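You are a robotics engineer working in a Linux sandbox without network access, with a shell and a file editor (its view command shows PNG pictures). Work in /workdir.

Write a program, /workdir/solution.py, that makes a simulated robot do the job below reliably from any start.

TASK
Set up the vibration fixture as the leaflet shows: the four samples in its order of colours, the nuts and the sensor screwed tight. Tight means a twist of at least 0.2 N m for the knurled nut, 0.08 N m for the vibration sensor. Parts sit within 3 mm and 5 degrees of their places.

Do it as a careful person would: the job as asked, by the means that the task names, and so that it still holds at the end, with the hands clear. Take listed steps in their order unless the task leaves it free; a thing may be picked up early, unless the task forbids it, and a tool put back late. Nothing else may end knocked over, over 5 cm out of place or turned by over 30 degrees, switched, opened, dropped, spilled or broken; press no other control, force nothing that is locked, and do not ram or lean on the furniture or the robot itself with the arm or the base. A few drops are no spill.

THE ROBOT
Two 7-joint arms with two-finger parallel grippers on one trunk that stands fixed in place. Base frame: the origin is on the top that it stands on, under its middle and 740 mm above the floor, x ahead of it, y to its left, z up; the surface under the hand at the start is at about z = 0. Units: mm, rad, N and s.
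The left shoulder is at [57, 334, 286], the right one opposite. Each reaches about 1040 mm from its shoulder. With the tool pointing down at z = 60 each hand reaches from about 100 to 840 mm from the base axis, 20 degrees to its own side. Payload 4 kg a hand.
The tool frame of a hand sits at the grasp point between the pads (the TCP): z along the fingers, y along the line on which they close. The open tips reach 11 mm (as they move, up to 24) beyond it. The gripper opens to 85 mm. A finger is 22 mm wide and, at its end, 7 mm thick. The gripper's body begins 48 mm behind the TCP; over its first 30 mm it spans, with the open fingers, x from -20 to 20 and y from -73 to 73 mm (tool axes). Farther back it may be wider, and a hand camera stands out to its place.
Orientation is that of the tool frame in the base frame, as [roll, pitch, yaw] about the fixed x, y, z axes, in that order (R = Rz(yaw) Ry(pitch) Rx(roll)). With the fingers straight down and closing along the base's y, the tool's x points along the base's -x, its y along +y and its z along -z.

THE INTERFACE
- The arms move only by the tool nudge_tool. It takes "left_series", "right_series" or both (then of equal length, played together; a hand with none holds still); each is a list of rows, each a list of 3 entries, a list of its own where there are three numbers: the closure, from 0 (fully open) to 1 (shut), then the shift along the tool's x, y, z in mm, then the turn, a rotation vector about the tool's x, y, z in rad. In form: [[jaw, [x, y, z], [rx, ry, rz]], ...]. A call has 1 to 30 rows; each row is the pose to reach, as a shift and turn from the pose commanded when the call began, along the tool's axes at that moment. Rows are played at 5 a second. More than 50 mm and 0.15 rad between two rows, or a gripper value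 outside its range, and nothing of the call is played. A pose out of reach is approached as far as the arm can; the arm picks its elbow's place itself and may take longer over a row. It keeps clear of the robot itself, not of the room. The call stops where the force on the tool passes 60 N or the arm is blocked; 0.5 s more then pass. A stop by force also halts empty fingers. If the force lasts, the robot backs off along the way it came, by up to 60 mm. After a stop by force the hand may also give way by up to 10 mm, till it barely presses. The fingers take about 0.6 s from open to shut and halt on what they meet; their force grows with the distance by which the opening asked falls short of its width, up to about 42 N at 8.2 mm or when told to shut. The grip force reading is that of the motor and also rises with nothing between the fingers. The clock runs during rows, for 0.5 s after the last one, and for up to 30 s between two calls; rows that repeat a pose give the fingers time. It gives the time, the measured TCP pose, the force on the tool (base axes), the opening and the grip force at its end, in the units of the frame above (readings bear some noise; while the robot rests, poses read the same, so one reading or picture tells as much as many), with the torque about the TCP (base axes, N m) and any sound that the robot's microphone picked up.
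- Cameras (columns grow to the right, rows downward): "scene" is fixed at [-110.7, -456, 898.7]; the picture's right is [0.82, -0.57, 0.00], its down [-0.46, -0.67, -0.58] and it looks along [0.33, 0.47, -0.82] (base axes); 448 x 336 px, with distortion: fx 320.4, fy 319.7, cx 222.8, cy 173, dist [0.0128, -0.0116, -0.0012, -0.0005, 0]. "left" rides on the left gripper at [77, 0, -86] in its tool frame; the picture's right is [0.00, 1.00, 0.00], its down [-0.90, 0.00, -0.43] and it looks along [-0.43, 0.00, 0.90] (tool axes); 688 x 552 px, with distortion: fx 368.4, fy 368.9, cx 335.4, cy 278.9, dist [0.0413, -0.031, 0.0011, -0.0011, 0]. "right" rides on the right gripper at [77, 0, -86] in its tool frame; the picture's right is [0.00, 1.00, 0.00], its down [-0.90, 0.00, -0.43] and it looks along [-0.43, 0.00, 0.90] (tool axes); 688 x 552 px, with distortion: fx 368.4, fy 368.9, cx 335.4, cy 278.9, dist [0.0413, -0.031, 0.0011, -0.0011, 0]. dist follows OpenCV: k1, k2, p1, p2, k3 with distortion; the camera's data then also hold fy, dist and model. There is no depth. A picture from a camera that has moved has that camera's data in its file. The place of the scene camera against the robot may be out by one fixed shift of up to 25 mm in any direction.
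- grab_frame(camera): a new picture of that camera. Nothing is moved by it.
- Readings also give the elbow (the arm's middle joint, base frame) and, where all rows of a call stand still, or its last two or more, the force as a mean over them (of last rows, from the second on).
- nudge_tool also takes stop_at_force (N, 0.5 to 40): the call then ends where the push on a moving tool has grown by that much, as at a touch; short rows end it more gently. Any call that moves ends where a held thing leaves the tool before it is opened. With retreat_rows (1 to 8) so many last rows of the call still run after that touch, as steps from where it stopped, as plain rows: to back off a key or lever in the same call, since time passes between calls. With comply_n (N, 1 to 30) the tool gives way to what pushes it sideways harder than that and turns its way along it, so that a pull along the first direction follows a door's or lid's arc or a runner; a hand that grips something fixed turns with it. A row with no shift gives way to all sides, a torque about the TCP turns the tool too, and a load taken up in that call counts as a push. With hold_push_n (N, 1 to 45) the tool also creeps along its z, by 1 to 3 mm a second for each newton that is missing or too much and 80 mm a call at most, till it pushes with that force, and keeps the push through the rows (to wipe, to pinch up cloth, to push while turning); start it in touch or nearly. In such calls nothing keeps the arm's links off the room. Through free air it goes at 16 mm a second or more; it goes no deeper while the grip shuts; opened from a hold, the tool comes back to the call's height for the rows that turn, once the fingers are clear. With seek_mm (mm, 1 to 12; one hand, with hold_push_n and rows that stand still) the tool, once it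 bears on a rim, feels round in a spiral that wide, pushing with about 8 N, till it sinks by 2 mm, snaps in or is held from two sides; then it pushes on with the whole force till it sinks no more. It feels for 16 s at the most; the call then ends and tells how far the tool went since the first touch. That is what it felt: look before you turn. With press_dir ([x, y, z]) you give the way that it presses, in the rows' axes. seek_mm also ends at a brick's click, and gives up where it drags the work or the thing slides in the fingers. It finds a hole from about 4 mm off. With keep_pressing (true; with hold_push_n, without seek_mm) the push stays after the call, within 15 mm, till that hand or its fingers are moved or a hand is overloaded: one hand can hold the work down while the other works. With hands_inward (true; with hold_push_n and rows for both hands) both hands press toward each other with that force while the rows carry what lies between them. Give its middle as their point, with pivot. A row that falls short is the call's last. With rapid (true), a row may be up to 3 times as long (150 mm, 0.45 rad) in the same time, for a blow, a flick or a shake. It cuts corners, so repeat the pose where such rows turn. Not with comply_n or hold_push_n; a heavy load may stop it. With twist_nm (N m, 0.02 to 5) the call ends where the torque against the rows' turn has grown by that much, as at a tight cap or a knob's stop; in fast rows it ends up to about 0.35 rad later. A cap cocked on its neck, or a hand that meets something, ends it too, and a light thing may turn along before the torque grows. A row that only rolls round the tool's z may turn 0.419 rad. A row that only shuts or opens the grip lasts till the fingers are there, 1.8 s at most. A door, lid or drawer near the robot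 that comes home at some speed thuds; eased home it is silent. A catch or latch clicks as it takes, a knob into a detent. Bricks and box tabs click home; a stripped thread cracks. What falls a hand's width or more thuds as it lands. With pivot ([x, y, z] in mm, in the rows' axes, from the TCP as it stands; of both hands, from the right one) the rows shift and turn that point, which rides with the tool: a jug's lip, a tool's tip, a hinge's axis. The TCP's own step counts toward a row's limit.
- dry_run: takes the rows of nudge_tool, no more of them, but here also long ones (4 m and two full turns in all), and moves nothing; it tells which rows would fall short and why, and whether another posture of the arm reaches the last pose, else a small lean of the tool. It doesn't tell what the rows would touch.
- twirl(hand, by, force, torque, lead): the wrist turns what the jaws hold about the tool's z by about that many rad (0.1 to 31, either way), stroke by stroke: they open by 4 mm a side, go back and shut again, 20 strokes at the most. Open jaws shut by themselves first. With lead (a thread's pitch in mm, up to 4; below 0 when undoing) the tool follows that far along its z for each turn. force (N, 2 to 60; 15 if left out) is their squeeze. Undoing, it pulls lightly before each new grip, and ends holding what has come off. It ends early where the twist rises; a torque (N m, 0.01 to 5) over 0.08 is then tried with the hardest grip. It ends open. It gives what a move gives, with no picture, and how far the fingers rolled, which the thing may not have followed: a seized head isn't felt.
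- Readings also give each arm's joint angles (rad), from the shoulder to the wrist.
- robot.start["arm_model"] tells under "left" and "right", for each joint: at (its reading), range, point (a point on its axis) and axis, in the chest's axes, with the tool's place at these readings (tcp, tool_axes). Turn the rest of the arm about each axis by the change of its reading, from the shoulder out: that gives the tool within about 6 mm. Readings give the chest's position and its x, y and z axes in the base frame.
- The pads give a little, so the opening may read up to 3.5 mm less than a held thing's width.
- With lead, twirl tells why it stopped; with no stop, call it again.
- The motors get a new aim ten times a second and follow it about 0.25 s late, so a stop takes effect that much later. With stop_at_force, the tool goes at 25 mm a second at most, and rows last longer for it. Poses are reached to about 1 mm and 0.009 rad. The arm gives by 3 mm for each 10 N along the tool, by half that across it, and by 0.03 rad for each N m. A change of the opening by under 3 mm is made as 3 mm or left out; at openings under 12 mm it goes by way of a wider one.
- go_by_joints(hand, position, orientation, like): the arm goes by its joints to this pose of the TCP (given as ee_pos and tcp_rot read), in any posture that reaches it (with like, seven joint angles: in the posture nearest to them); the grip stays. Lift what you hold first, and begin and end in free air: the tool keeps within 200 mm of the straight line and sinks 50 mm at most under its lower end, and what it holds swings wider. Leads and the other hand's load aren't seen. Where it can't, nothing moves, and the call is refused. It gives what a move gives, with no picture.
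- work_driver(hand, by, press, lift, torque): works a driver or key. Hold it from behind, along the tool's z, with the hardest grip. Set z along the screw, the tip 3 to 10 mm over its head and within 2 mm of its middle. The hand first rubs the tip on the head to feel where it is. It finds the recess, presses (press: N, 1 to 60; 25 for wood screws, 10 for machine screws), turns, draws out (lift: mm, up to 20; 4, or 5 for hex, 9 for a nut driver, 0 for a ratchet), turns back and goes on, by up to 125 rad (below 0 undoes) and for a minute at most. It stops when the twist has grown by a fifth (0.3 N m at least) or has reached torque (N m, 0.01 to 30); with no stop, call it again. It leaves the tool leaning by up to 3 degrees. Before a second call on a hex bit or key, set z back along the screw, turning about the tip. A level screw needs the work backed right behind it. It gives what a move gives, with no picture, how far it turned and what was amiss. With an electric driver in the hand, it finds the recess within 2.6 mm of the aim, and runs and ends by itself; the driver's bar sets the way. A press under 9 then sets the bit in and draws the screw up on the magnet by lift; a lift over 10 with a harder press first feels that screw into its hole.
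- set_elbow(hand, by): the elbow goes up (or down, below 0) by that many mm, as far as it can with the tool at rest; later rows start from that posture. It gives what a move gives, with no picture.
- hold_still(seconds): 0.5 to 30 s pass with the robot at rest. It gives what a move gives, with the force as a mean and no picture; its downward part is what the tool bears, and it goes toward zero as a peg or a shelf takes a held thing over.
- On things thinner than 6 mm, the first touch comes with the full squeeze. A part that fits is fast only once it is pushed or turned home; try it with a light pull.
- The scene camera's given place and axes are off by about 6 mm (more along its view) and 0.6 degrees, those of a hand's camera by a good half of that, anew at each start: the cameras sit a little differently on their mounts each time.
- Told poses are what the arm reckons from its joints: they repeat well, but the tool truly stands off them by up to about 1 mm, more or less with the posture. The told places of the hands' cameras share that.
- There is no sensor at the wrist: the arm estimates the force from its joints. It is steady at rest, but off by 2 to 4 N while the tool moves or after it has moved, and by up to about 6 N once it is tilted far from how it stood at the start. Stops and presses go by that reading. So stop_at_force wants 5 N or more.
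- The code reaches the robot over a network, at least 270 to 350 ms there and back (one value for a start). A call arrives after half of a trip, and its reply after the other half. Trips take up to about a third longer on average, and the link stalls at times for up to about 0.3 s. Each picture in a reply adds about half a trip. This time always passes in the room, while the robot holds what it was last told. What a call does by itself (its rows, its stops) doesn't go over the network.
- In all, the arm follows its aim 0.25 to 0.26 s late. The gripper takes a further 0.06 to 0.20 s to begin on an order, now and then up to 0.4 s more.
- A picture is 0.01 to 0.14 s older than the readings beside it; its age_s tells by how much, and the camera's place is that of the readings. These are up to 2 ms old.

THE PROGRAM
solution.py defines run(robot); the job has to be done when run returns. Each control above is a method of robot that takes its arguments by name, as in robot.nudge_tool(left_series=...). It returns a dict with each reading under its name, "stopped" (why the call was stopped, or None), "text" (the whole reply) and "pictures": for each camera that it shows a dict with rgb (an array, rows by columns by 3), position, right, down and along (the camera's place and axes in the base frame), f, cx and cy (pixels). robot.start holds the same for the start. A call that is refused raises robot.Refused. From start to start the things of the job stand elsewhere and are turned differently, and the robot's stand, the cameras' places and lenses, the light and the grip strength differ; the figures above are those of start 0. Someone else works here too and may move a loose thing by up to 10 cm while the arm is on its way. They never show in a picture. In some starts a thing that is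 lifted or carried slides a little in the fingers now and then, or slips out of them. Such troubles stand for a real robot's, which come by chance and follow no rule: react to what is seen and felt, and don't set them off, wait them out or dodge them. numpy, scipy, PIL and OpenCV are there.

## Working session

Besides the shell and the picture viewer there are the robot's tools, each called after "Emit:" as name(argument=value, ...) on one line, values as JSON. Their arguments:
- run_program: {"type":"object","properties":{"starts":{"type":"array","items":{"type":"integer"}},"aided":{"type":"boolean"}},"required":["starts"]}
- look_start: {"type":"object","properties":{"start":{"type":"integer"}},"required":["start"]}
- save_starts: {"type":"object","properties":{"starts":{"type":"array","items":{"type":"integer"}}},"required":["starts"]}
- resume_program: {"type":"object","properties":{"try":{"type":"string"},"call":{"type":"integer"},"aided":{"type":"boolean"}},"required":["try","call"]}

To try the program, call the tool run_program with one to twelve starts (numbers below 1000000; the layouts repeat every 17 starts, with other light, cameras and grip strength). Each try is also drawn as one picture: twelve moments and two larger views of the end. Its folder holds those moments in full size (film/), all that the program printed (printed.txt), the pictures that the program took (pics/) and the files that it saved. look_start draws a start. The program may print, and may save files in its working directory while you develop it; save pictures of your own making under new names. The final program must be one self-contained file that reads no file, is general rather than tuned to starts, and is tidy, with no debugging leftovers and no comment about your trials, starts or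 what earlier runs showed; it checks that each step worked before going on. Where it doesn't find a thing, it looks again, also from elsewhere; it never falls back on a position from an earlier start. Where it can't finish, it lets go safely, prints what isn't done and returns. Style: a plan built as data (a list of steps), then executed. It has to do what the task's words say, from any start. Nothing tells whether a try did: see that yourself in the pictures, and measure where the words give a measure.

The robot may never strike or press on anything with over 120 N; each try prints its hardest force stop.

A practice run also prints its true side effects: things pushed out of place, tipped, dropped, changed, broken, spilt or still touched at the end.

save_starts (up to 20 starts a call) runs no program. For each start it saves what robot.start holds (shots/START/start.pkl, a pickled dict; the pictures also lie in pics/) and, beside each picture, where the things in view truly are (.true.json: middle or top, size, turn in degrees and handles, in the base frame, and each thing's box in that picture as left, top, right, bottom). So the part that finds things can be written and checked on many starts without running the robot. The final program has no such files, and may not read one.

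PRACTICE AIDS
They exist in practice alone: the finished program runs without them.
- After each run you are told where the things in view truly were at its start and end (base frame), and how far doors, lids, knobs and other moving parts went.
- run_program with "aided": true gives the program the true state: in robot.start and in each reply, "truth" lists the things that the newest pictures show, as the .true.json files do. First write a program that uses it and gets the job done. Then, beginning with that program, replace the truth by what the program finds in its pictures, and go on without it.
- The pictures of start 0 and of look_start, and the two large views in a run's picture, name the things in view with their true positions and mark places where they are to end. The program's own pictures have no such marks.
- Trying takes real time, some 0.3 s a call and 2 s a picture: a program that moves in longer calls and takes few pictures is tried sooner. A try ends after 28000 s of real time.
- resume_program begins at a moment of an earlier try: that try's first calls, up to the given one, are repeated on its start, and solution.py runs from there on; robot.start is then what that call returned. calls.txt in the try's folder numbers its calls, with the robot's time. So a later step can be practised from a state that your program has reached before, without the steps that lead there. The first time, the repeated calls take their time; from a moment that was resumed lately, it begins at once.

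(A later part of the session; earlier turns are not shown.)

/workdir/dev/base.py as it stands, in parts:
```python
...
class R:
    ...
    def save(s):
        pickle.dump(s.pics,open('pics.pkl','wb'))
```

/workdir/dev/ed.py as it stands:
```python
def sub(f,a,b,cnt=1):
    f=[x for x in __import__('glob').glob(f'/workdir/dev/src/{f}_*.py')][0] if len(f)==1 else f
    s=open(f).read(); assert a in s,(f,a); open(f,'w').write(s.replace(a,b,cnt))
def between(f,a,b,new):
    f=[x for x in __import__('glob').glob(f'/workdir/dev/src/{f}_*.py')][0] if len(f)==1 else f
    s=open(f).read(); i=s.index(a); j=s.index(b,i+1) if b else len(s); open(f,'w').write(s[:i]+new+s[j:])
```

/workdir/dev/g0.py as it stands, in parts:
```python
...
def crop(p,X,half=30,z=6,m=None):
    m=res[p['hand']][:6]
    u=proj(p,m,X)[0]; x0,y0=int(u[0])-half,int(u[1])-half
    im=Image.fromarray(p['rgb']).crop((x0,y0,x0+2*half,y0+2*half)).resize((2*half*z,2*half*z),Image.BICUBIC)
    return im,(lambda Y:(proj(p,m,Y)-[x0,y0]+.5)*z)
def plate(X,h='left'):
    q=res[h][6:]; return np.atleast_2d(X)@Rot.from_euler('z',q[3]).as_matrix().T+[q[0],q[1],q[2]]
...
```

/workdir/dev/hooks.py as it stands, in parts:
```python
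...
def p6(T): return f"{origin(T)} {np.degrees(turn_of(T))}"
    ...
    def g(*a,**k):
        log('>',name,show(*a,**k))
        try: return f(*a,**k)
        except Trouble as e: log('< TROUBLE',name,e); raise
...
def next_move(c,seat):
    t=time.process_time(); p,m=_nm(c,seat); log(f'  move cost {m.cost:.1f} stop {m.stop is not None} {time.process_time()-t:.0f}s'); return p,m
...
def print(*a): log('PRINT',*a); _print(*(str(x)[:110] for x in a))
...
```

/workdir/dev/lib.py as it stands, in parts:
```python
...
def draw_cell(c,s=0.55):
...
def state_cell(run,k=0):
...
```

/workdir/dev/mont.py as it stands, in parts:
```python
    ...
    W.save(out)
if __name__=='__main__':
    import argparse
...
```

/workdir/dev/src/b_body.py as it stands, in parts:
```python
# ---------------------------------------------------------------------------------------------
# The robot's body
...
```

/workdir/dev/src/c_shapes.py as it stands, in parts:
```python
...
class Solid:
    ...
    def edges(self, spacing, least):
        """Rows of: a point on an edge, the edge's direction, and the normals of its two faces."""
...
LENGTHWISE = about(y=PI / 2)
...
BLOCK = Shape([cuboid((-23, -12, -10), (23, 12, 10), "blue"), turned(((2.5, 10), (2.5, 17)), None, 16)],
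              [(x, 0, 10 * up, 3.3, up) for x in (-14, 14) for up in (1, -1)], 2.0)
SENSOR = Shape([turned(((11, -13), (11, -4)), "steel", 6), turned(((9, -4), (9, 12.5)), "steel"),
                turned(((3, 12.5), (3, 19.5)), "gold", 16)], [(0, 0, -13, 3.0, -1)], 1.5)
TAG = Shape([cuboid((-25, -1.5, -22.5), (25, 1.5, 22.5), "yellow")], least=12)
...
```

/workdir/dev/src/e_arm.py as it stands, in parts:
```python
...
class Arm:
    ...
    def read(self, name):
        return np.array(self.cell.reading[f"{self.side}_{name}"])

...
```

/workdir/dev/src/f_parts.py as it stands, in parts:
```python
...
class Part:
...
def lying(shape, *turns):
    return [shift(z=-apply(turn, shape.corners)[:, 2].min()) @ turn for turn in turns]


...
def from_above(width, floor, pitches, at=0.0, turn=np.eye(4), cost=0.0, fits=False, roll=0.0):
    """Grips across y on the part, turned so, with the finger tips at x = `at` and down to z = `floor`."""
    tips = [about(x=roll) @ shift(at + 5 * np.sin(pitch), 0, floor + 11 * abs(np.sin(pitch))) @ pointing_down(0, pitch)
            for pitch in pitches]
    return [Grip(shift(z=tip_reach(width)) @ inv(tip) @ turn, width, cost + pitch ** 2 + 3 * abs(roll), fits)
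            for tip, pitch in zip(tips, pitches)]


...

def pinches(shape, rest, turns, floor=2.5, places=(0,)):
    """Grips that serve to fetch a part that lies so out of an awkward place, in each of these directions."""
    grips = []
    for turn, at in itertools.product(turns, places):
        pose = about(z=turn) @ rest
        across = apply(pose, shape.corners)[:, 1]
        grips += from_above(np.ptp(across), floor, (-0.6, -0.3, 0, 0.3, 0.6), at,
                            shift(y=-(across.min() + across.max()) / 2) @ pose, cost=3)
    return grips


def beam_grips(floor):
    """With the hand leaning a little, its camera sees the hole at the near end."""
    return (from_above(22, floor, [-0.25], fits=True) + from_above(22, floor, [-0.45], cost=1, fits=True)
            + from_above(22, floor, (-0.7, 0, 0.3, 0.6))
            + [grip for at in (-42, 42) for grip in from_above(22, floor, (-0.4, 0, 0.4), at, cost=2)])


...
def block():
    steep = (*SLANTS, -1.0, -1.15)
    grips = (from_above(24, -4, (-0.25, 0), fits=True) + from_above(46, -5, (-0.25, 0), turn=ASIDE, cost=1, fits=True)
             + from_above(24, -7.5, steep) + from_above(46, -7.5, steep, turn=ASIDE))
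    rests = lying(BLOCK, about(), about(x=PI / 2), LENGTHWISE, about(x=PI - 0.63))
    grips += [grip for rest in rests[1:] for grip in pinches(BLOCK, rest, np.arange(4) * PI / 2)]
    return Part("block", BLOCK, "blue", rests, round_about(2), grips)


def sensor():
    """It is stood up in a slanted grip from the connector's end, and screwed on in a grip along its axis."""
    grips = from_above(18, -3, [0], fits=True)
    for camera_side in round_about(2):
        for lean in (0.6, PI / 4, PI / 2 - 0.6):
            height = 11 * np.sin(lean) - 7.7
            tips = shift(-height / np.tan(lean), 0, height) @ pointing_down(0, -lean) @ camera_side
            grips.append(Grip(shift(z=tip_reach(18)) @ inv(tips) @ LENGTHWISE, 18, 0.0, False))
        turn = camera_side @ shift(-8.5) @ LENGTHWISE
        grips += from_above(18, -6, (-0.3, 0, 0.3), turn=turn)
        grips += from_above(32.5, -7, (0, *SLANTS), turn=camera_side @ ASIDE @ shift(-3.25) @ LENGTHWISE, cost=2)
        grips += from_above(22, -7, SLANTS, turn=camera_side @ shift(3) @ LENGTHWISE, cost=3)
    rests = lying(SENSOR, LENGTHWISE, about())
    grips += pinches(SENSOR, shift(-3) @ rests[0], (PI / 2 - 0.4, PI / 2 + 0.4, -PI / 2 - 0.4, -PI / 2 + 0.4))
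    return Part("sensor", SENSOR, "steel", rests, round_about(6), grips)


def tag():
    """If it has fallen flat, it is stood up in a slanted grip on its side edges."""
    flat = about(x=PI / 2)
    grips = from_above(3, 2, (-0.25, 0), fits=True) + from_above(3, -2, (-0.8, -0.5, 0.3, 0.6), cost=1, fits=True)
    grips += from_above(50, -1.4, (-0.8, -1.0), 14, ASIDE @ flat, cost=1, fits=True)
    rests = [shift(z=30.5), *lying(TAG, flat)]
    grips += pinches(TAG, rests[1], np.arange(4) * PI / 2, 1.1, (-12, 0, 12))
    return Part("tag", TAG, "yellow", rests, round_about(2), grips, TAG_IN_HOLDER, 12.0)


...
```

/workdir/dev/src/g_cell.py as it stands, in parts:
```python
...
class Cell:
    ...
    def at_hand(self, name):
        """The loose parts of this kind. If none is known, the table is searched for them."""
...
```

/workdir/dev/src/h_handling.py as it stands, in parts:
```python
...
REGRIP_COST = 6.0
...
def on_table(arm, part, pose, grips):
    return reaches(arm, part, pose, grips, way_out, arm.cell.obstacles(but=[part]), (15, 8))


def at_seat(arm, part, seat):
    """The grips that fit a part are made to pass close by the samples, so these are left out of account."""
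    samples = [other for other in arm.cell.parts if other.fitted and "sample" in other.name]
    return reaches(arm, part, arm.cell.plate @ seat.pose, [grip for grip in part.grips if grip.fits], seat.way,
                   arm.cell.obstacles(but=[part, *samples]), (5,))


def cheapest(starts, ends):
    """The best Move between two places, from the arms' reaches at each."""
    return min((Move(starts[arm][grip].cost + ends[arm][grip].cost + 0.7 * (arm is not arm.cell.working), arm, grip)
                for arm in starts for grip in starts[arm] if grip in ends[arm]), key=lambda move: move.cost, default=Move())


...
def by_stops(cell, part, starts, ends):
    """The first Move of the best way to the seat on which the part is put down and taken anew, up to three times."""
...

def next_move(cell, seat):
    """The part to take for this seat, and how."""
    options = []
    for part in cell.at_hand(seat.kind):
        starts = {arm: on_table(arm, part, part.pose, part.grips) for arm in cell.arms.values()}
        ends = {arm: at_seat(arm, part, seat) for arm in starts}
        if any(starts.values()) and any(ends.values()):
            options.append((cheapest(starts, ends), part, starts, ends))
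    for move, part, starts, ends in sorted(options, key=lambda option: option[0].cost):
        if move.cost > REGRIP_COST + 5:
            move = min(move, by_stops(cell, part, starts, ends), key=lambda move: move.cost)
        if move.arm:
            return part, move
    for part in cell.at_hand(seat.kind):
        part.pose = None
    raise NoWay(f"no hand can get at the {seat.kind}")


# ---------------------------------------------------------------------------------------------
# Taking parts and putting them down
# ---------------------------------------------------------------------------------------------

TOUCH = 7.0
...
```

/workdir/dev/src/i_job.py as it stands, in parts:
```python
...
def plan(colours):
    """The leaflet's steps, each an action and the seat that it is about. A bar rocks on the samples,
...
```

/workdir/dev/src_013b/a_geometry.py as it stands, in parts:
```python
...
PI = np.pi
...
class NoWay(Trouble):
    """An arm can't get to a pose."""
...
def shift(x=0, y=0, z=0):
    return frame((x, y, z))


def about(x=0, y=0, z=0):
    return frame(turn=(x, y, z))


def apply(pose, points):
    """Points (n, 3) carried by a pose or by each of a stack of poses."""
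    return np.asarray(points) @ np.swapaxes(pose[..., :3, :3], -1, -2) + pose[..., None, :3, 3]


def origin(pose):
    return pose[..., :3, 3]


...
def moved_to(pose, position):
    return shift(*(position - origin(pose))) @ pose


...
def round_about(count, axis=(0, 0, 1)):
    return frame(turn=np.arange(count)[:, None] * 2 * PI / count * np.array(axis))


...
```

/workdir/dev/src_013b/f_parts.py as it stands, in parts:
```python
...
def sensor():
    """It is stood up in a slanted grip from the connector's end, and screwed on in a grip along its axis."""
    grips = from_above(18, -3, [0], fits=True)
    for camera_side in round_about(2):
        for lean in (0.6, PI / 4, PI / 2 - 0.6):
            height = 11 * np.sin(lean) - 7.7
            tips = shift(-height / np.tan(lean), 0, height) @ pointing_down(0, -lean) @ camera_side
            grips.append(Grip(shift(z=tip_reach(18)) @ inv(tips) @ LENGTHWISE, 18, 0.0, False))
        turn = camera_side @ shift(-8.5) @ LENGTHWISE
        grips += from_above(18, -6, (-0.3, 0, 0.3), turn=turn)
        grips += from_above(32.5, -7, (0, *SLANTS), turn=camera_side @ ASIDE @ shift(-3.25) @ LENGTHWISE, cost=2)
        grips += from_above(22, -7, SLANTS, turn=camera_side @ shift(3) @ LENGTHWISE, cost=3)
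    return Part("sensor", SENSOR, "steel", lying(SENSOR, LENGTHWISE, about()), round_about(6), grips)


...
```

```bash
cd /workdir && cat dev/hooks.py dev/x_steps.py dev/x_rare.py dev/resume.py dev/lib.py dev/ev_plan.py dev/t2.py dev/ed.py
```

```text
import re,time,pickle,traceback,os,base64,zlib
np.set_printoptions(precision=2,suppress=True,linewidth=200)
LOG=open('log.txt','w'); T0=time.time(); PICS=[]; NCALL=[0]; TAG_=['']; FITS=[]; CELL=[None]
_print=print
def log(*a): _print(f'[{time.time()-T0:5.0f}]',*a,file=LOG,flush=True)
def p6(T): return f"{origin(T)} {np.degrees(turn_of(T))}"
_call=Cell.call
def _logged(s,control,**k):
    t=time.time(); NCALL[0]+=1; CELL[0]=s
    opts={a:b for a,b in k.items() if 'series' not in a and a not in('like','orientation')}; n=''.join(a[0]+str(len(b)) for a,b in k.items() if 'series' in a)
    try: r=_call(s,control,**k)
    except Trouble as e: log(NCALL[0],control,'REFUSED',e); raise
    if control=='twirl' and 'fingers rolled' not in r: log('KEYS',list(r)); r['fingers rolled']=float(re.search(r'rolled: (-?[\d.]+)',r['text'])[1])
    h='left' if 'left_series' in k or k.get('hand')=='left' else 'right'
    if control=='grab_frame':
        p=dict(r['pictures'][k['camera']],hand=k['camera'],tag=TAG_[0],call=NCALL[0],truth=r.get('truth'),mount=s.arms[k['camera']].mount if k['camera'] in SIDE else None,reading={a:b for a,b in s.reading.items() if a not in('pictures','truth')})
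        p['png']=cv2.imencode('.png',p.pop('rgb'))[1]; PICS.append(p)
        log(NCALL[0],'PIC',len(PICS)-1,k['camera'])
    elif control=='dry_run':
        if 'fall short' in r['text']: log(NCALL[0],'dry',r['text'][:100])
    else:
        extra=' '.join(l for l in r['text'].split('\n') if not l.startswith(('left_','right_','chest','time_s')))[:600] if (r['stopped'] or control!='nudge_tool' or 'seek_mm' in k or 'sound' in r['text'] or 'heard' in r['text']) else ''
        extra=re.sub(r"(left|right) joints allow a turn about the tool's z of: \[[^]]*\]",'',extra).replace("left joints allow a turn about the tool's z of",'').replace("right joints allow a turn about the tool's z of",'').replace('the commanded pose now lies on the row\'s line, as far along as the tool got','')
        log(NCALL[0],control[:5],n,opts or '',f"t={r['time_s']:.0f}",np.array(r[h+'_ee_pos']),'F',np.array(r[h+'_wrist_force']),'M',np.array(r[h+'_moment']),'w',r[h+'_grip_width'],'q',r[h+'_joint angles'] if n and int(n[1:])>6 or not n else '',extra.replace('\n',' '))
    return r
Cell.call=_logged
SHAPES={id(v):k for k,v in list(globals().items()) if isinstance(v,Shape)}
_fit=fit_edges
def fit_edges(views,shape,pose,spread,axes=np.eye(3),screens=()):
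    r=_fit(views,shape,pose,spread,axes,screens)
    if len(views)==1 and TAG_[0] and getattr(views[0],'index',-1)==len(PICS)-1:
        name=SHAPES.get(id(shape),'sample'); d=r[0]@inv(pose)
        FITS.append((len(PICS)-1,name,pose,r[0],r[1],spread,axes,list(map(tuple,screens))))
        log('    fit',name,axes.T@(origin(r[0])-origin(pose)),np.degrees(axes.T@turn_of(d)),f'{r[1]:.2f}')
    return r
_look=Arm.look
def _look2(s):
    v=_look(s); v.index=len(PICS)-1; return v
Arm.look=_look2
def wrap_log(name,show=lambda *a,**k:''):
    f=globals()[name]
    def g(*a,**k):
        log('>',name,show(*a,**k))
        try: return f(*a,**k)
        except Trouble as e: log('< TROUBLE',name,e); raise
    g.__name__=name; globals()[name]=g
wrap_log('take',lambda arm,part,grip:f'{arm.side} {part.name} {origin(part.pose).round()} grip {part.grips.index(grip)}')
wrap_log('put_down',lambda arm,pose:p6(pose))
wrap_log('line_up'); wrap_log('recover'); wrap_log('leave'); wrap_log('confirm')
_m=Screwing.measure
def _m2(s):
    h=s.height; _m(s); log(f'  HEIGHT {h:.2f} -> {s.height:.2f} range {s.first:.1f} {s.last:.1f}')
Screwing.measure=_m2
_ev=Cell.evidence
def _ev2(c,views,part,pose):
    r=_ev(c,views,part,pose)
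    if len(views)==1 and TAG_[0] and views[0].index==len(PICS)-1 and part.pose is not None: log(f'    sure {part.name} {r[0]:.2f} moved {norm(origin(r[1])-origin(part.pose)):.1f}')
    return r
Cell.evidence=_ev2
_sa=Arm.start_afresh
def _sa2(s): log('> AFRESH',s.side,s.read('joint angles')); _sa(s); log('< afresh',s.read('joint angles'))
Arm.start_afresh=_sa2
_nm=next_move
def next_move(c,seat):
    t=time.process_time(); p,m=_nm(c,seat); log(f'  move cost {m.cost:.1f} stop {m.stop is not None} {time.process_time()-t:.0f}s'); return p,m
_s=Cell.search
def _s2(c,*a):
    L=c.lost(); _s(c,*a); log('  SEARCH',[(p.name,None if p.pose is None else origin(p.pose).round().tolist()) for p in L])
Cell.search=_s2
def print(*a): log('PRINT',*a); _print(*(str(x)[:110] for x in a))
def save_pics():
    c=CELL[0]
    pickle.dump(PICS,open('pics.pkl','wb')); pickle.dump(FITS,open('fits.pkl','wb')); pickle.dump(STATES,open('states.pkl','wb'))
    pickle.dump(dict(plate=c.plate,leaflet=c.leaflet,mounts={h:a.mount for h,a in c.arms.items()}),open('cell.pkl','wb'))
STATES={}
def dump_state(c,colours,steps,k):
    STATES[k]=dict(call=NCALL[0],k=k,colours=colours,plate=c.plate,leaflet=c.leaflet,holder=c.holder,
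        arms={h:(a.mount,a.table_colour,a.closure) for h,a in c.arms.items()},
        parts=[(p.pose,p.last_seen,p.handled,p.fitted,p.seen_as is p.shape) for p in c.parts],
        seats=[None if s.part is None else c.parts.index(s.part) for _,s in steps])
def load_state(c,S):
    c.plate,c.leaflet,c.holder=S['plate'],S['leaflet'],S['holder']; NCALL[0]=S['call']
    c.working=next((a for a in c.arms.values() if not a.parked),None)
    for h,a in c.arms.items(): a.mount,a.table_colour,a.closure=S['arms'][h]
    for p,(p.pose,p.last_seen,p.handled,p.fitted,bare) in zip(c.parts,S['parts']):
        if bare: p.seen_as=p.shape
    steps=plan(S['colours'])
    for (_,s),i in zip(steps,S['seats']): s.part=None if i is None else c.parts[i]
    return S['colours'],steps,S['k']

_lal=look_at_load
def look_at_load(arm):
    try: return _lal(arm)
    finally:
        T=PICS[-1]['truth']
        if T and arm.load is not None:
            P=arm.aim@arm.hold; e=apply(P,[(arm.load.shape.corners.min(0)+arm.load.shape.corners.max(0))/2])[0]; t=min(T,key=lambda t:norm(t['centre']-e))
            log('  HOLD',origin(arm.hold)-origin(arm.grip.hold),np.degrees(turn_of(arm.hold@inv(arm.grip.hold))),'true-est',t['name'],arm.tool[:3,:3].T@(t['centre']-e),'tilt',t['tilt'])
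EXTRA=1
def run(robot):
    c=Cell(robot); CELL[0]=c
    try:
        if 'RESUME' in globals(): colours,steps,k0=load_state(c,pickle.loads(base64.b64decode(RESUME)))
        else:
            colours=persist(c,get_bearings); steps=plan(colours); k0=0
            log('plate',p6(c.plate),[p6(a.mount) for a in c.arms.values()],colours)
            for p in c.parts: log('part',p.name,None if p.pose is None else origin(p.pose).round())
        for k,(action,seat) in list(enumerate(steps))[k0:globals().get('LAST',99)]:
            dump_state(c,colours,steps,k); TAG_[0]=f'{k} {seat.kind}'; log('=== STEP',k,seat.kind,'call',NCALL[0])
            persist(c,action,seat); save_pics()
        dump_state(c,colours,steps,k+1); print('ALL DONE'); log('=== END')
        if globals().get('EXTRA'):
            for a,s in steps:
                if a is tighten: persist(c,a,s)
        stand_clear(c)
    except Exception as e:
        log(traceback.format_exc()); print('FAIL',TAG_[0],repr(e))
    finally: save_pics()
def truth_of(c,name):
    key={'saddle':'saddle','bar':'clamp','nut':'nut','block':'block','tag':'lot tag','sensor':'vibration'}.get(name,name.split()[0])
    return [(t['centre'],t['tilt'],t['yaw']) for t in PICS[-1]['truth'] or [] if key in t['name']]
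_lu=line_up; BIAS=[]
def line_up(arm,seat,like):
    home=_lu(arm,seat,like)
    if BIAS:
        b=BIAS.pop(0); home=shift(*b)@home; arm.line(shift(z=seat.depth+3)@home); log('BIAS',b)
    return home
def drop(c,seat,R):
    arm=fetch(c,seat); part=arm.load
    d=origin(arm.aim)-origin(c.plate); a=np.arctan2(d[1],d[0])+R.choice((-1,1))*1.5
    arm.line(shift(z=12)@arm.aim)
    part.last_seen=origin(arm.aim@arm.hold); arm.load=None
    arm.closure=max(0,1-(arm.grip.width+25)/85)
    with suppress(Trouble): arm.line(shift(45*np.cos(a),45*np.sin(a),25)@arm.aim@about(y=R.normal(0,0.15)),step=12.0)
    back_off(arm); log('DROPPED',part.name,part.last_seen)
    return part
def run(robot):
    c=Cell(robot); CELL[0]=c; R=np.random.default_rng(int(abs(robot.start['right_ee_pos'][0])*10))
    try:
        colours=persist(c,get_bearings); steps=plan(colours)
        for k in (19,8,17,16,2,0,8,17,6):
            seat=steps[k][1]; dump_state(c,colours,steps,k); TAG_[0]=f'{k} {seat.kind}'; log('=== STEP',k,seat.kind,'call',NCALL[0])
            try:
                part=persist(c,drop,seat,R)
                c.search_nearby(); log('AFTER',part.name,None if part.pose is None else (origin(part.pose),np.degrees(np.arccos(part.pose[2,2]))),truth_of(c,part.name))
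                others=[p for p in c.parts if p.name==part.name and p is not part and p.pose is not None]
                if k==19:
                    BIAS[:]=[(1.8,1.5),(1.8,1.5)]; persist(c,put_in,seat)
                else:
                    for p in others: p.fitted=True
                    try: arm=persist(c,fetch,seat)
                    finally:
                        for p in others: p.fitted=False
                    put_aside(arm)
                print('OK',seat.kind)
            except Trouble as e:
                print('FAILED',seat.kind,e)
                for arm in c.arms.values():
                    if arm.load is not None: let_go(arm,85)
                recover(c)
            save_pics()
    except Exception as e:
        log(traceback.format_exc()); print('FAIL',TAG_[0],repr(e))
    finally: save_pics()
import sys,pickle,base64
S=pickle.load(open(f'/workdir/runs/{sys.argv[1]}/states.pkl','rb'))[int(sys.argv[2])]
open('/workdir/dev/resume_data.py','w').write(f'RESUME={base64.b64encode(pickle.dumps(S))!r}\nLAST={sys.argv[3] if len(sys.argv)>3 else 99}\n'); print('resume at call',S['call'])
import glob,pickle,sys,json,time
for f in sorted(glob.glob('/workdir/dev/src/[a-d]*.py')): exec(compile(open(f).read(),f,'exec'))
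from PIL import Image,ImageDraw
np.set_printoptions(precision=2,suppress=True,linewidth=200)
class A:
    def __init__(s,side,m=np.zeros(6)): s.side=side; s.mount=frame(m[:3],m[3:6]); s.table_colour=None
def mkview(p,arms,screens=[]):
    h=p['hand'];r=p['reading']
    v=View(p,arms[h],frame(r[h+'_ee_pos'],Rotation.from_euler('xyz',r[h+'_tcp_rot']).as_rotvec()),r[h+'_grip_width'],screens); v.tag=p.get('tag'); return v
def overlay(v,shape,pose,size=480,pad=1.15,gamma=1,centre=None,half=None,draw=True,text=''):
    pts,_=shape.outline(apply(inv(pose),[v.eye])[0]); pts=apply(pose,pts); u=v.project(pts); ok=v.shows(pts)
    c=(u.min(0)+u.max(0))/2 if centre is None else v.project(np.array(centre,float)); h=int(max(np.ptp(u,axis=0))/2*pad)+3 if half is None else half
    x0,y0=int(c[0])-h,int(c[1])-h; z=size/(2*h)
    im=Image.fromarray((255*(v.rgb/255.)**gamma).astype(np.uint8)).crop((x0,y0,x0+2*h,y0+2*h)).resize((size,size),Image.BICUBIC); d=ImageDraw.Draw(im)
    if draw:
        for x,y in (u[ok]-[x0,y0]+.5)*z: d.ellipse((x-1,y-1,x+1,y+1),fill=(255,0,255))
    d.text((3,3),text,fill=(255,0,0))
    return im
def sheet(ims,out,cols):
    w,h=ims[0].size; W=Image.new('RGB',(w*cols,h*((len(ims)+cols-1)//cols)))
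    for i,im in enumerate(ims): W.paste(im,((i%cols)*w,(i//cols)*h))
    W.save(out)
def truth_pose(t):
    n=t['name']; c=np.array(t['centre']); y=np.radians(t['yaw'])
    if 'mated' in n: return sample_shape(n.split()[0]), shift(c[0],c[1],13.5)@about(z=y+PI/2)
    if n=='vee saddle': return SADDLE, shift(*c)@about(z=y)
    if n=='clamp bar': return BAR, shift(*c)@about(z=y)
    if n=='knurled nut': return NUT, shift(c[0],c[1],7.5)
    if n=='sensor block': return BLOCK, shift(c[0],c[1],10)@about(z=y)
    if n=='lot tag': return TAG, shift(c[0],c[1],30.5)@about(z=y)
    if n=='tag holder': return HOLDER, shift(c[0],c[1],0)@about(z=y)
    if n=='leaflet': return LEAFLET, shift(c[0],c[1],0)@about(z=y+PI/2)@shift(-96)
    if n=='vibration sensor': return SENSOR, shift(c[0],c[1],9.5)@about(z=y)@about(y=PI/2)@shift(z=-3.5)
def start_views(k):
    st=pickle.load(open(f'/workdir/shots/{k}/start.pkl','rb'))
    arms={h:A(h) for h in SIDE}
    V=[mkview(dict(st['pictures'][h],hand=h,reading=st),arms) for h in SIDE]
    T={}
    for h in('left','right','scene'):
        for t in json.load(open(f'/workdir/shots/{k}/pics/000_{h}.true.json'))['things']: T[t['name'],tuple(t['centre'])]=t
    return V,list(T.values())
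for f in sorted(glob.glob('/workdir/dev/src/[e-z]*.py')): exec(compile(open(f).read(),f,'exec'))
def load_pics(run):
    P=pickle.load(open(f'/workdir/runs/{run}/pics.pkl','rb'))
    for p in P:
        if 'png' in p: p['rgb']=cv2.imdecode(p['png'],cv2.IMREAD_UNCHANGED)
    return P
class Fake:
    class Refused(Exception): pass
    def __init__(s,r): s.start=r
def load_cell(run,index=-1):
    P=load_pics(run); d=pickle.load(open(f'/workdir/runs/{run}/cell.pkl','rb'))
    c=Cell(Fake(P[index]['reading'])); c.plate,c.leaflet=d['plate'],d['leaflet']; V=[]
    for h,m in d['mounts'].items(): c.arms[h].mount=m
    for p in P:
        if p['hand']=='scene': V.append(None); continue
        c.reading=p['reading']; a=c.arms[p['hand']]
        v=View(p,a,a.tool,a.opening,a.robot_around(at_rest=False)+a.links()[:2]); v.tag=p['tag']; v.reading=p['reading']; v.call=p['call']; v.truth=p['truth']; V.append(v)
    c.reading=P[index]['reading']
    c.truth=list({(t['name'],tuple(np.round(np.array(t['centre'])/8))):t for p in P for t in p['truth'] or []}.values())
    return c,V
def topmap(c,V,step=2.5):
    u,v=np.mgrid[560:-520:-step,800:-800:-step]; P=apply(c.plate,np.c_[u.ravel(),v.ravel(),np.full(u.size,-18.)])
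    acc=np.zeros(u.shape+(3,)); W=np.zeros(u.shape)
    for w in V:
        px=w.project(P).reshape(u.shape+(2,)); ok=(px>3).all(-1)&(px<(684,548)).all(-1)
        d=norm(P-w.eye,axis=1).reshape(u.shape); wt=ok*read_at(w.sight(0,placed(c.leaflet,LEAFLET_STAND[:1])),px)*((w.eye[2]/d)**8*(300/d)**2)
        acc+=wt[...,None]*read_at(w.rgb,px); W+=wt
    im=Image.fromarray((acc/(W[...,None]+1e-9)).astype(np.uint8)); d=ImageDraw.Draw(im)
    (f,r),(b,l)=TABLE_AREA; d.rectangle([(800-l)/step,(560-b)/step,(800-r)/step,(560-f)/step],outline='red')
    return im
NAMES={'vee saddle':'saddle','clamp bar':'bar','knurled nut':'nut','sensor block':'block','lot tag':'tag','vibration sensor':'sensor'}
def nm(t): return NAMES.get(t['name'],t['name'].replace('mated pair','sample'))
def truth_cell(k):
    V,T=start_views(k); st=pickle.load(open(f'/workdir/shots/{k}/start.pkl','rb'))
    c=Cell(Fake(st)); x,y,a={2:(249,-200,0),8:(250,100,0),15:(200,-130,0),6:(318,105,-45),16:(318,105,-45)}.get(k,(300,50,0))
    c.plate=shift(x,y,18)@about(z=np.radians(a)); c.leaflet=c.plate@shift(175,100,-18)
    for t in T:
        if t['name']=='leaflet': c.leaflet=truth_pose(t)[1]
        p=next((p for p in c.parts if p.name==nm(t) and p.pose is None),None)
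        if p and all(q.pose is None or norm(origin(q.pose)-t['centre'])>12 for q in c.parts): p.pose=truth_pose(t)[1]
    return c
def draw_cell(c,s=0.55):
    im=Image.new('RGB',(int(1200*s),int(950*s)),'white'); d=ImageDraw.Draw(im)
    px=lambda P:np.c_[600-P[:,1],750-P[:,0]]*s
    def poly(P,col): d.polygon([tuple(q) for q in cv2.convexHull(px(P).astype(np.float32))[:,0]],outline=col)
    for b in c.screens()+MAST+column('left')+column('right'):
        a=np.arange(16)*PI/8; P=apply(b.pose,np.array(list(itertools.product((-1,1),repeat=3)))*b.half)
        poly((P[:,None]+b.radius*np.c_[np.cos(a),np.sin(a),0*a]).reshape(-1,3),'grey')
    for p in c.parts:
        if p.pose is not None:
            for so in p.seen_as.solids: poly(apply(p.pose,so.points),{'steel':'purple','grey':'black','white':'cyan','yellow':'orange',None:'black'}.get(so.look,so.look))
    return im
def show_fits(run,idx,out='dev/m1.png',cols=3,scale=1.0):
    P=load_pics(run); F=pickle.load(open(f'/workdir/runs/{run}/fits.pkl','rb')); ims=[]
    for i in idx:
        p=P[i]; a=A(p['hand']); a.mount=p['mount']; v=mkview(p,{p['hand']:a})
        im=Image.fromarray(v.rgb).resize((int(688*scale),int(552*scale)),Image.BICUBIC); d=ImageDraw.Draw(im)
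        for k,name,p0,p1,su,spread,axes,scr in F:
            if k==i:
                sh=globals().get(name) if name!='sample' else sample_shape('red')
                pts=apply(p1,sh.outline(apply(inv(p1),[v.eye])[0])[0]); pts=pts[v.shows(pts,[Box(*b) for b in scr])]
                for x,y in (v.project(pts)+.5)*scale: d.point((x,y),fill=(255,0,255) if name!='PLATE' else (0,200,0))
        im=im.rotate(180); ImageDraw.Draw(im).text((3,3),f'{i} {p["tag"]}',fill='red'); ims.append(im)
    sheet(ims,out,cols)
def state_cell(run,k=0):
    S=pickle.load(open(f'/workdir/runs/{run}/states.pkl','rb'))[k]; P=load_pics(run)
    c=Cell(Fake(min(P,key=lambda p:abs(p['call']-S['call']))['reading']))
    c.plate,c.leaflet,c.holder=S['plate'],S['leaflet'],S['holder']
    for h,a in c.arms.items(): a.mount,a.table_colour,a.closure=S['arms'][h]
    for p,(p.pose,p.last_seen,p.handled,p.fitted,bare) in zip(c.parts,S['parts']):
        if bare: p.seen_as=p.shape
    return c
exec(open('dev/lib.py').read())
for k in sys.argv[1:]:
    if k.isdigit(): c=truth_cell(int(k))
    else: c=state_cell(k)
    out=[]; t0=time.time()
    for act,seat in plan(['red','blue','white','green']):
        if act is tighten: continue
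        if not any(p.name==seat.kind and not p.fitted and p.pose is not None for p in c.parts): out.append(seat.kind[:4]+'?'); continue
        s=seat.kind[:4]
        try:
            for _ in range(4):
                t=time.time(); p,m=next_move(c,seat); s+=f':{m.arm.side[0]}{p.grips.index(m.grip)}={m.cost:.0f}'+(f'({time.time()-t:.0f}s)' if time.time()-t>3 else '')
                if m.stop is None: break
                p.pose=m.stop; p.handled=True
            if ':' in s[5:] or m.cost>5: out.append(s)
        except Trouble as e:
            p=next(p for p in c.parts if p.name==seat.kind and not p.fitted and p.pose is not None); out.append(s+f' FAIL{origin(p.pose).round()}')
        p.pose=c.plate@seat.pose; p.fitted=True; seat.part=p
    print(k,' '.join(out),f'{time.time()-t0:.0f}s',flush=True)
exec(open('dev/lib.py').read())
def finish(c,upto):
    steps=plan(['red','green','blue','white'])
    for a,s in steps[:upto]:
        if a is tighten: continue
        p=next(p for p in c.parts if p.name==s.kind and not p.fitted); p.pose=c.plate@s.pose; p.fitted=True; s.part=p
    return steps
for run,pose in (('015_start15',shift(-21,-330,9.53)@about(z=np.radians(-146))@LENGTHWISE@shift(z=-3.25)),('015_start3',shift(321,-85,9.53)@about(z=np.radians(30))@LENGTHWISE@shift(z=-3.25))):
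    c=state_cell(run,19); steps=finish(c,17); s=c.parts[-1]; print(origin(s.pose),origin(pose))
    for arm in c.arms.values():
        r=on_table(arm,s,s.pose,s.grips)
        print(arm.side,[(s.grips.index(g),round(x.cost,1),round(x.opening,1)) for g,x in r.items()])
        for g,x in sorted(r.items(),key=lambda gx:gx[1].cost)[:2]:
            tool=s.pose@x.like@inv(g.hold); st,j=arm.postures(tool[None]); print('   ',origin(tool),tool[:3,2],j[0,st.argmin()],SWIVELS[st.argmin()])
    try:
        p,m=next_move(c,steps[17][1]); print(m.cost,m.arm.side,p.grips.index(m.grip),m.stop)
    except Trouble as e: print(e)
def sub(f,a,b,cnt=1):
    f=[x for x in __import__('glob').glob(f'/workdir/dev/src/{f}_*.py')][0] if len(f)==1 else f
    s=open(f).read(); assert a in s,(f,a); open(f,'w').write(s.replace(a,b,cnt))
def between(f,a,b,new):
    f=[x for x in __import__('glob').glob(f'/workdir/dev/src/{f}_*.py')][0] if len(f)==1 else f
    s=open(f).read(); i=s.index(a); j=s.index(b,i+1) if b else len(s); open(f,'w').write(s[:i]+new+s[j:])
```

```bash
cd /workdir && cat > dev/t3.py <<'EOF'
exec(open('dev/lib.py').read())
def finish(c,upto):
    steps=plan(['red','green','blue','white'])
    for a,s in steps[:upto]:
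        if a is tighten: continue
        p=next(p for p in c.parts if p.name==s.kind and not p.fitted); p.pose=c.plate@s.pose; p.fitted=True; s.part=p
    return steps
c=state_cell('015_start3',19); s=c.parts[-1]
print(p6(s.pose) if 'p6' in globals() else s.pose, c.plate)
print(apply(inv(c.plate)@s.pose,[(0,0,-13),(0,0,19.5)]))
im=draw_cell(c,1.0); im.crop((300,150,1000,750)).save('dev/m1.png')
for upto in (0,17):
    c=state_cell('015_start3',19); s=c.parts[-1]; steps=finish(c,upto)
    for arm in c.arms.values():
        r=on_table(arm,s,s.pose,s.grips)
        print(upto,arm.side,[(s.grips.index(g),round(x.cost,1),round(x.opening,1)) for g,x in r.items()])
for t in json.load(open('shots/3/pics/000_scene.true.json'))['things']: print(t['name'],t['centre'],t['yaw'],t['size'])
EOF
python3 dev/t3.py
```

```text
[[  0.    -0.51   0.86 319.45]
 [  0.     0.86   0.51 -86.61]
 [ -1.     0.     0.     9.53]
 [  0.     0.     0.     1.  ]] [[  1.    -0.    -0.   300.91]
 [  0.     1.     0.    49.78]
 [  0.    -0.     1.    17.93]
 [  0.     0.     0.     1.  ]]
[[   7.25 -142.98   -8.59]
 [  35.26 -126.5    -8.59]]
0 left []
0 right []
17 left []
17 right []
vee saddle [197.0, 234.0, 10.0] 11.0 [216.0, 22.0, 20.0]
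clamp bar [241.0, 361.0, 6.0] -8.0 [216.0, 22.0, 12.0]
vee saddle [394.0, 171.0, 10.0] -80.0 [216.0, 22.0, 20.0]
clamp bar [409.0, 475.0, 6.0] 153.0 [216.0, 22.0, 12.0]
red mated pair [189.0, -363.0, 13.0] 72.0 [27.0, 114.0, 27.0]
blue mated pair [147.0, 44.0, 13.0] 46.0 [27.0, 114.0, 27.0]
white mated pair [24.0, -171.0, 13.0] 62.0 [27.0, 114.0, 27.0]
green mated pair [174.0, -176.0, 13.0] 170.0 [27.0, 114.0, 27.0]
sensor block [436.0, -205.0, 14.0] 31.0 [46.0, 24.0, 27.0]
lot tag [379.0, -353.0, 31.0] -82.0 [50.0, 3.0, 45.0]
knurled nut [424.0, -65.0, 8.0] 10.0 [26.0, 26.0, 15.0]
knurled nut [326.0, -151.0, 8.0] 20.0 [26.0, 26.0, 15.0]
knurled nut [366.0, -211.0, 8.0] -106.0 [26.0, 26.0, 15.0]
knurled nut [332.0, -282.0, 8.0] 18.0 [26.0, 26.0, 15.0]
vibration sensor [321.0, -85.0, 9.0] 30.0 [19.0, 22.0, 33.0]
leaflet [577.0, 117.0, 133.0] -90.0 [420.0, 193.0, 265.0]
```

View /workdir/dev/m1.png

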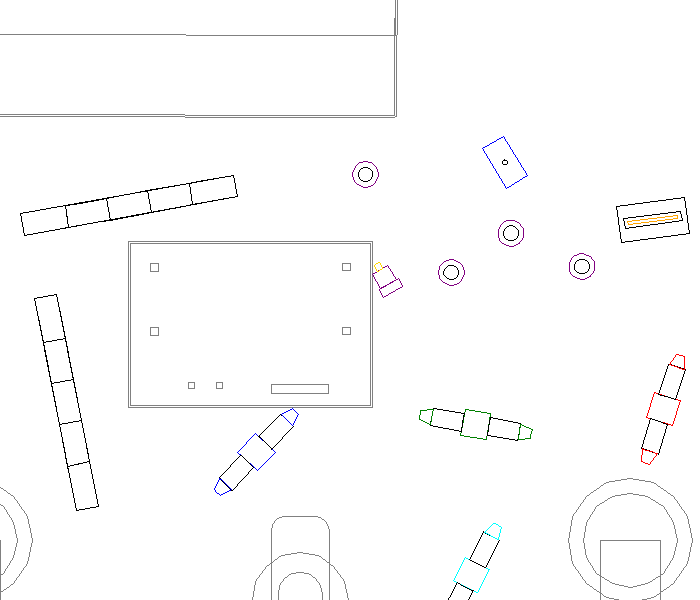

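```bash
cd /workdir && cp -r dev/src dev/src_016 && cat > dev/t.py <<'EOF'
exec(open('dev/ed.py').read())
between('f','def pinches(','def beam_grips','''def pinches(part):
    """Grips that serve to fetch a part out of an awkward place: all in which the pads meet it face to face."""
    grips = []
    for turn, at in itertools.product(round_about(24), (-12, -6, 0, 6, 12)):
        pose = turn @ moved_to(part.pose, origin(part.pose) * (0, 0, 1))
        points = apply(pose, part.shape.edges[:, :3])
        along, across = points[np.abs(points[:, 0] - at) < 10.5, :2].T
        if len(across) and np.ptp(across) < 60:
            first, second = along[across < across.min() + 0.7], along[across > across.max() - 0.7]
            skew = max(first.min() - second.max(), second.min() - first.max(), 0) / (np.ptp(across) + 1)
            if skew < 0.25 and np.ptp(across) > 0.8 * np.ptp(points[:, 1]):
                grips += from_above(np.ptp(across), min(2.5, points[:, 2].max() / 2.7), (-0.5, 0, 0.5), at,
                                    shift(y=-(across.min() + across.max()) / 2) @ pose, 8 * skew + abs(at) / 6)
    return grips


''')
sub('f','''    grips += [grip for rest in rests[1:] for grip in pinches(BLOCK, rest, np.arange(4) * PI / 2)]
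''','')
sub('f','''    rests = lying(SENSOR, LENGTHWISE, about())
    grips += pinches(SENSOR, shift(-3) @ rests[0], (PI / 2 - 0.4, PI / 2 + 0.4, -PI / 2 - 0.4, -PI / 2 + 0.4))
    return Part("sensor", SENSOR, "steel", rests, round_about(6), grips)''','''    return Part("sensor", SENSOR, "steel", lying(SENSOR, LENGTHWISE, about()), round_about(6), grips)''')
sub('f','''    grips += pinches(TAG, rests[1], np.arange(4) * PI / 2, 1.1, (-12, 0, 12))
''','')
between('h','def next_move(','# ------','''def next_move(cell, seat):
    """The part to take for this seat, and how."""
    parts = cell.at_hand(seat.kind)
    for awkward in (False, True):
        options = []
        for part in parts:
            grips = pinches(part) if awkward else part.grips
            starts = {arm: on_table(arm, part, part.pose, grips) for arm in cell.arms.values()}
            ends = {arm: at_seat(arm, part, seat) for arm in starts}
            if any(starts.values()) and any(ends.values()):
                options.append((cheapest(starts, ends), part, starts, ends))
        for move, part, starts, ends in sorted(options, key=lambda option: option[0].cost):
            if move.cost > REGRIP_COST + 5:
                move = min(move, by_stops(cell, part, starts, ends), key=lambda move: move.cost)
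            if move.arm:
                return part, move
    for part in parts:
        part.pose = None
    raise NoWay(f"no hand can get at the {seat.kind}")


''')
sub('dev/hooks.py',"grip {part.grips.index(grip)}')","grip {part.grips.index(grip) if grip in part.grips else (round(grip.width,1),round(grip.cost,1))}')")
sub('dev/ev_plan.py',"{p.grips.index(m.grip)}","{p.grips.index(m.grip) if m.grip in p.grips else -1}")
EOF
python3 dev/t.py; cat > dev/t3.py <<'EOF'
exec(open('dev/lib.py').read())
def finish(c,upto):
    steps=plan(['red','green','blue','white'])
    for a,s in steps[:upto]:
        if a is tighten: continue
        p=next(p for p in c.parts if p.name==s.kind and not p.fitted); p.pose=c.plate@s.pose; p.fitted=True; s.part=p
    return steps
def chain(c,seat):
    for _ in range(4):
        t=time.time()
        try: p,m=next_move(c,seat)
        except Trouble as e: print('   ',e,f'{time.time()-t:.0f}s'); return
        print('   ',round(m.cost,1),m.arm.side,p.grips.index(m.grip) if m.grip in p.grips else ('pinch',m.grip.width,m.grip.cost),None if m.stop is None else (origin(m.stop),m.stop[2,:3]),f'{time.time()-t:.0f}s')
        if m.stop is None: break
        p.pose=m.stop; p.handled=True
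if __name__=='__main__':
  c=state_cell('015_start3',19); s=c.parts[-1]; steps=finish(c,17)
  G=pinches(s); print(len(G))
  for arm in c.arms.values():
    r=on_table(arm,s,s.pose,G)
    print(arm.side,[(round(g.width,1),round(g.cost,1),round(x.cost,1),round(x.opening,1)) for g,x in r.items()])
  chain(c,steps[17][1])
  for i in range(1,4):
    c=state_cell('015_start3',19); steps=finish(c,16); b=next(p for p in c.parts if p.name=='block'); b.handled=True
    b.pose=shift(400,-250)@about(z=0.4)@b.rests[i]; print('block rest',i); chain(c,steps[16][1])
  for yaw in (0,1.5,3,4.5):
    c=state_cell('015_start3',19); steps=finish(c,19); b=next(p for p in c.parts if p.name=='tag'); b.handled=True; c.holder=b.pose; b.seen_as=b.shape
    b.pose=shift(*origin(c.holder)[:2])@shift(-10,50)@about(z=yaw)@b.rests[1]; print('tag flat',yaw); chain(c,steps[19][1])
EOF
python3 dev/t3.py
```

```text
264
left [(np.float64(29.0), np.float64(2.3), np.float64(6.3), np.float64(44.0)), (np.float64(32.5), np.float64(2.2), np.float64(8.3), np.float64(40.5)), (np.float64(34.3), np.float64(1.2), np.float64(4.6), np.float64(49.3)), (np.float64(34.3), np.float64(1.0), np.float64(3.9), np.float64(49.3)), (np.float64(34.9), np.float64(1.1), np.float64(3.0), np.float64(49.9)), (np.float64(34.9), np.float64(0.8), np.float64(2.5), np.float64(49.9)), (np.float64(31.9), np.float64(1.9), np.float64(3.1), np.float64(46.9)), (np.float64(31.9), np.float64(1.6), np.float64(2.1), np.float64(46.9)), (np.float64(28.9), np.float64(2.2), np.float64(3.5), np.float64(43.9)), (np.float64(28.9), np.float64(2.0), np.float64(2.5), np.float64(43.9)), (np.float64(31.8), np.float64(2.0), np.float64(4.0), np.float64(46.8)), (np.float64(31.8), np.float64(1.8), np.float64(3.8), np.float64(46.8)), (np.float64(27.1), np.float64(2.2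), np.float64(3.1), np.float64(42.1)), (np.float64(27.1), np.float64(2.0), np.float64(2.4), np.float64(42.1)), (np.float64(24.8), np.float64(3.3), np.float64(5.5), np.float64(39.8)), (np.float64(24.8), np.float64(3.0), np.float64(5.5), np.float64(32.8)), (np.float64(29.0), np.float64(2.3), np.float64(4.5), np.float64(44.0)), (np.float64(32.5), np.float64(2.2), np.float64(5.4), np.float64(40.5)), (np.float64(34.3), np.float64(1.0), np.float64(3.2), np.float64(49.3)), (np.float64(34.3), np.float64(1.2), np.float64(2.8), np.float64(49.3)), (np.float64(28.9), np.float64(2.0), np.float64(2.2), np.float64(43.9)), (np.float64(28.9), np.float64(2.2), np.float64(2.4), np.float64(43.9)), (np.float64(31.9), np.float64(1.6), np.float64(1.8), np.float64(46.9)), (np.float64(31.9), np.float64(1.9), np.float64(2.0), np.float64(46.9)), (np.float64(34.9), np.float64(0.8), np.float64(2.2), np.float64(49.9)), (np.float64(34.9), np.float64(1.1), np.float64(2.0), np.float64(49.9)), (np.float64(27.1), np.float64(2.0), np.float64(2.3), np.float64(42.1)), (np.float64(27.1), np.float64(2.2), np.float64(2.4), np.float64(42.1)), (np.float64(31.8), np.float64(1.8), np.float64(3.7), np.float64(46.8)), (np.float64(31.8), np.float64(2.0), np.float64(3.4), np.float64(46.8)), (np.float64(24.8), np.float64(3.0), np.float64(5.5), np.float64(32.8)), (np.float64(24.8), np.float64(3.3), np.float64(5.2), np.float64(39.8))]
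right [(np.float64(29.0), np.float64(2.3), np.float64(4.5), np.float64(44.0)), (np.float64(32.5), np.float64(2.2), np.float64(5.5), np.float64(40.5)), (np.float64(34.3), np.float64(1.2), np.float64(3.4), np.float64(49.3)), (np.float64(34.3), np.float64(1.0), np.float64(3.3), np.float64(49.3)), (np.float64(34.9), np.float64(1.1), np.float64(3.2), np.float64(49.9)), (np.float64(34.9), np.float64(0.8), np.float64(2.3), np.float64(49.9)), (np.float64(31.9), np.float64(1.9), np.float64(3.4), np.float64(46.9)), (np.float64(31.9), np.float64(1.6), np.float64(1.9), np.float64(46.9)), (np.float64(28.9), np.float64(2.2), np.float64(3.8), np.float64(43.9)), (np.float64(28.9), np.float64(2.0), np.float64(2.2), np.float64(43.9)), (np.float64(31.8), np.float64(1.8), np.float64(3.7), np.float64(46.8)), (np.float64(27.1), np.float64(2.0), np.float64(2.3), np.float64(42.1)), (np.float64(24.8), np.float64(3.0), np.float64(5.6), np.float64(32.8)), (np.float64(29.0), np.float64(2.3), np.float64(3.4), np.float64(44.0)), (np.float64(32.5), np.float64(2.2), np.float64(5.5), np.float64(40.5)), (np.float64(34.3), np.float64(1.0), np.float64(3.7), np.float64(49.3)), (np.float64(34.3), np.float64(1.2), np.float64(3.1), np.float64(49.3)), (np.float64(28.9), np.float64(2.0), np.float64(2.7), np.float64(43.9)), (np.float64(28.9), np.float64(2.2), np.float64(3.4), np.float64(43.9)), (np.float64(31.9), np.float64(1.6), np.float64(2.3), np.float64(46.9)), (np.float64(31.9), np.float64(1.9), np.float64(2.9), np.float64(46.9)), (np.float64(34.9), np.float64(0.8), np.float64(2.7), np.float64(49.9)), (np.float64(34.9), np.float64(1.1), np.float64(2.7), np.float64(49.9)), (np.float64(27.1), np.float64(2.0), np.float64(2.9), np.float64(42.1)), (np.float64(31.8), np.float64(1.8), np.float64(4.3), np.float64(46.8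)), (np.float64(24.8), np.float64(3.0), np.float64(6.3), np.float64(32.8))]
    17.7 left ('pinch', np.float64(34.87821257786199), np.float64(1.0877942128551723)) (array([370.72, 359.81,   9.53]), array([-1.,  0.,  0.])) 11s
    7.9 right 21 (array([290.77, 279.76,  13.  ]), array([0., 0., 1.])) 3s
    0.8 right 0 None 0s
block rest 1
    12.8 right 18 (array([ 251.07, -200.26,   10.  ]), array([0., 0., 1.])) 7s
    1.9 left 1 None 0s
block rest 2
    11.9 right 10 (array([ 251.07, -200.26,   10.  ]), array([0., 0., 1.])) 7s
    1.8 left 1 None 0s
block rest 3
    no hand can get at the block 35s
tag flat 0
    14.2 right ('pinch', np.float64(50.00000000000001), np.float64(0.25)) (array([290.77, 279.76,   1.5 ]), array([0., 1., 0.])) 4s
    6.6 left 7 None 0s
tag flat 1.5
    15.2 right ('pinch', np.float64(46.47886143470577), np.float64(0.7242024251814952)) (array([290.77, 279.76,   1.5 ]), array([0., 1., 0.])) 4s
    6.6 left 7 None 0s
tag flat 3
    6.8 left 7 None 0s
tag flat 4.5
    14.2 left ('pinch', np.float64(46.05636179624415), np.float64(0.25)) (array([290.77, 279.76,   1.5 ]), array([0., 1., 0.])) 4s
    6.6 left 7 None 0s
```

```bash
cd /workdir && cat > dev/t4.py <<'EOF'
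__name__='x'
exec(open('dev/t3.py').read())
c=state_cell('015_start3',19); steps=finish(c,16); b=next(p for p in c.parts if p.name=='block'); b.handled=True
b.pose=shift(400,-250)@about(z=0.4)@b.rests[3]
G=pinches(b); arm=c.arms['right']
r=on_table(arm,b,b.pose,G); print(len(G),len(r))
for g,x in sorted(r.items(),key=lambda gx:gx[1].cost)[:40]:
    ok=[i for i,rest in enumerate(b.rests) if any(on_table(arm,b,shift(250,-200)@about(z=y)@rest,[g]) for y in (0,1.5,3,4.5))]
    print(round(g.width,1),round(g.cost,1),round(x.cost,1),origin(inv(g.hold)),ok)
print([ (i,round(x.cost,1)) for i,g in enumerate(b.grips) for x in on_table(arm,b,b.pose,[g]).values()])
EOF
python3 dev/t4.py; grep -h "AFTER block" runs/015*/log.txt
```

```text
[  868] AFTER block (array([ 553.5 , -273.22,   12.  ]), np.float64(89.99999999999999)) [([552.0, -274.0, 12.0], 90, 98.0)]
[  737] AFTER block (array([ 370.34, -702.99,   12.  ]), np.float64(89.99999999999999)) [([369.0, -700.0, 12.0], 90, -168.0)]
[  359] AFTER block (array([ 439.84, -153.65,   12.  ]), np.float64(89.99999999999999)) [([437.0, -156.0, 12.0], 90, 134.0)]
[  549] AFTER block (array([412.93, 100.63,  12.  ]), np.float64(89.99999999999999)) [([410.0, 101.0, 12.0], 90, 83.0)]Traceback (most recent call last):
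  File "/workdir/dev/t4.py", line 2, in <module>
    exec(open('dev/t3.py').read())
    ~~~~^^^^^^^^^^^^^^^^^^^^^^^^^^
  File "<string>", line 1, in <module>
  File "<string>", line 42, in <module>
  File "/workdir/dev/src/i_job.py", line 5, in <module>
    @dataclass(eq=False)
     ~~~~~~~~~^^^^^^^^^^
    return _process_class(cls, init, repr, eq, order, unsafe_hash,
                          frozen, match_args, kw_only, slots,
                          weakref_slot)
    and _is_type(type, cls, dataclasses, dataclasses.KW_ONLY,
        ~~~~~~~~^^^^^^^^^^^^^^^^^^^^^^^^^^^^^^^^^^^^^^^^^^^^^
                 _is_kw_only))):
                 ^^^^^^^^^^^^
    ns = sys.modules.get(cls.__module__).__dict__
         ^^^^^^^^^^^^^^^^^^^^^^^^^^^^^^^^^^^^^^^^
AttributeError: 'NoneType' object has no attribute '__dict__'. Did you mean: '__dir__'?
```

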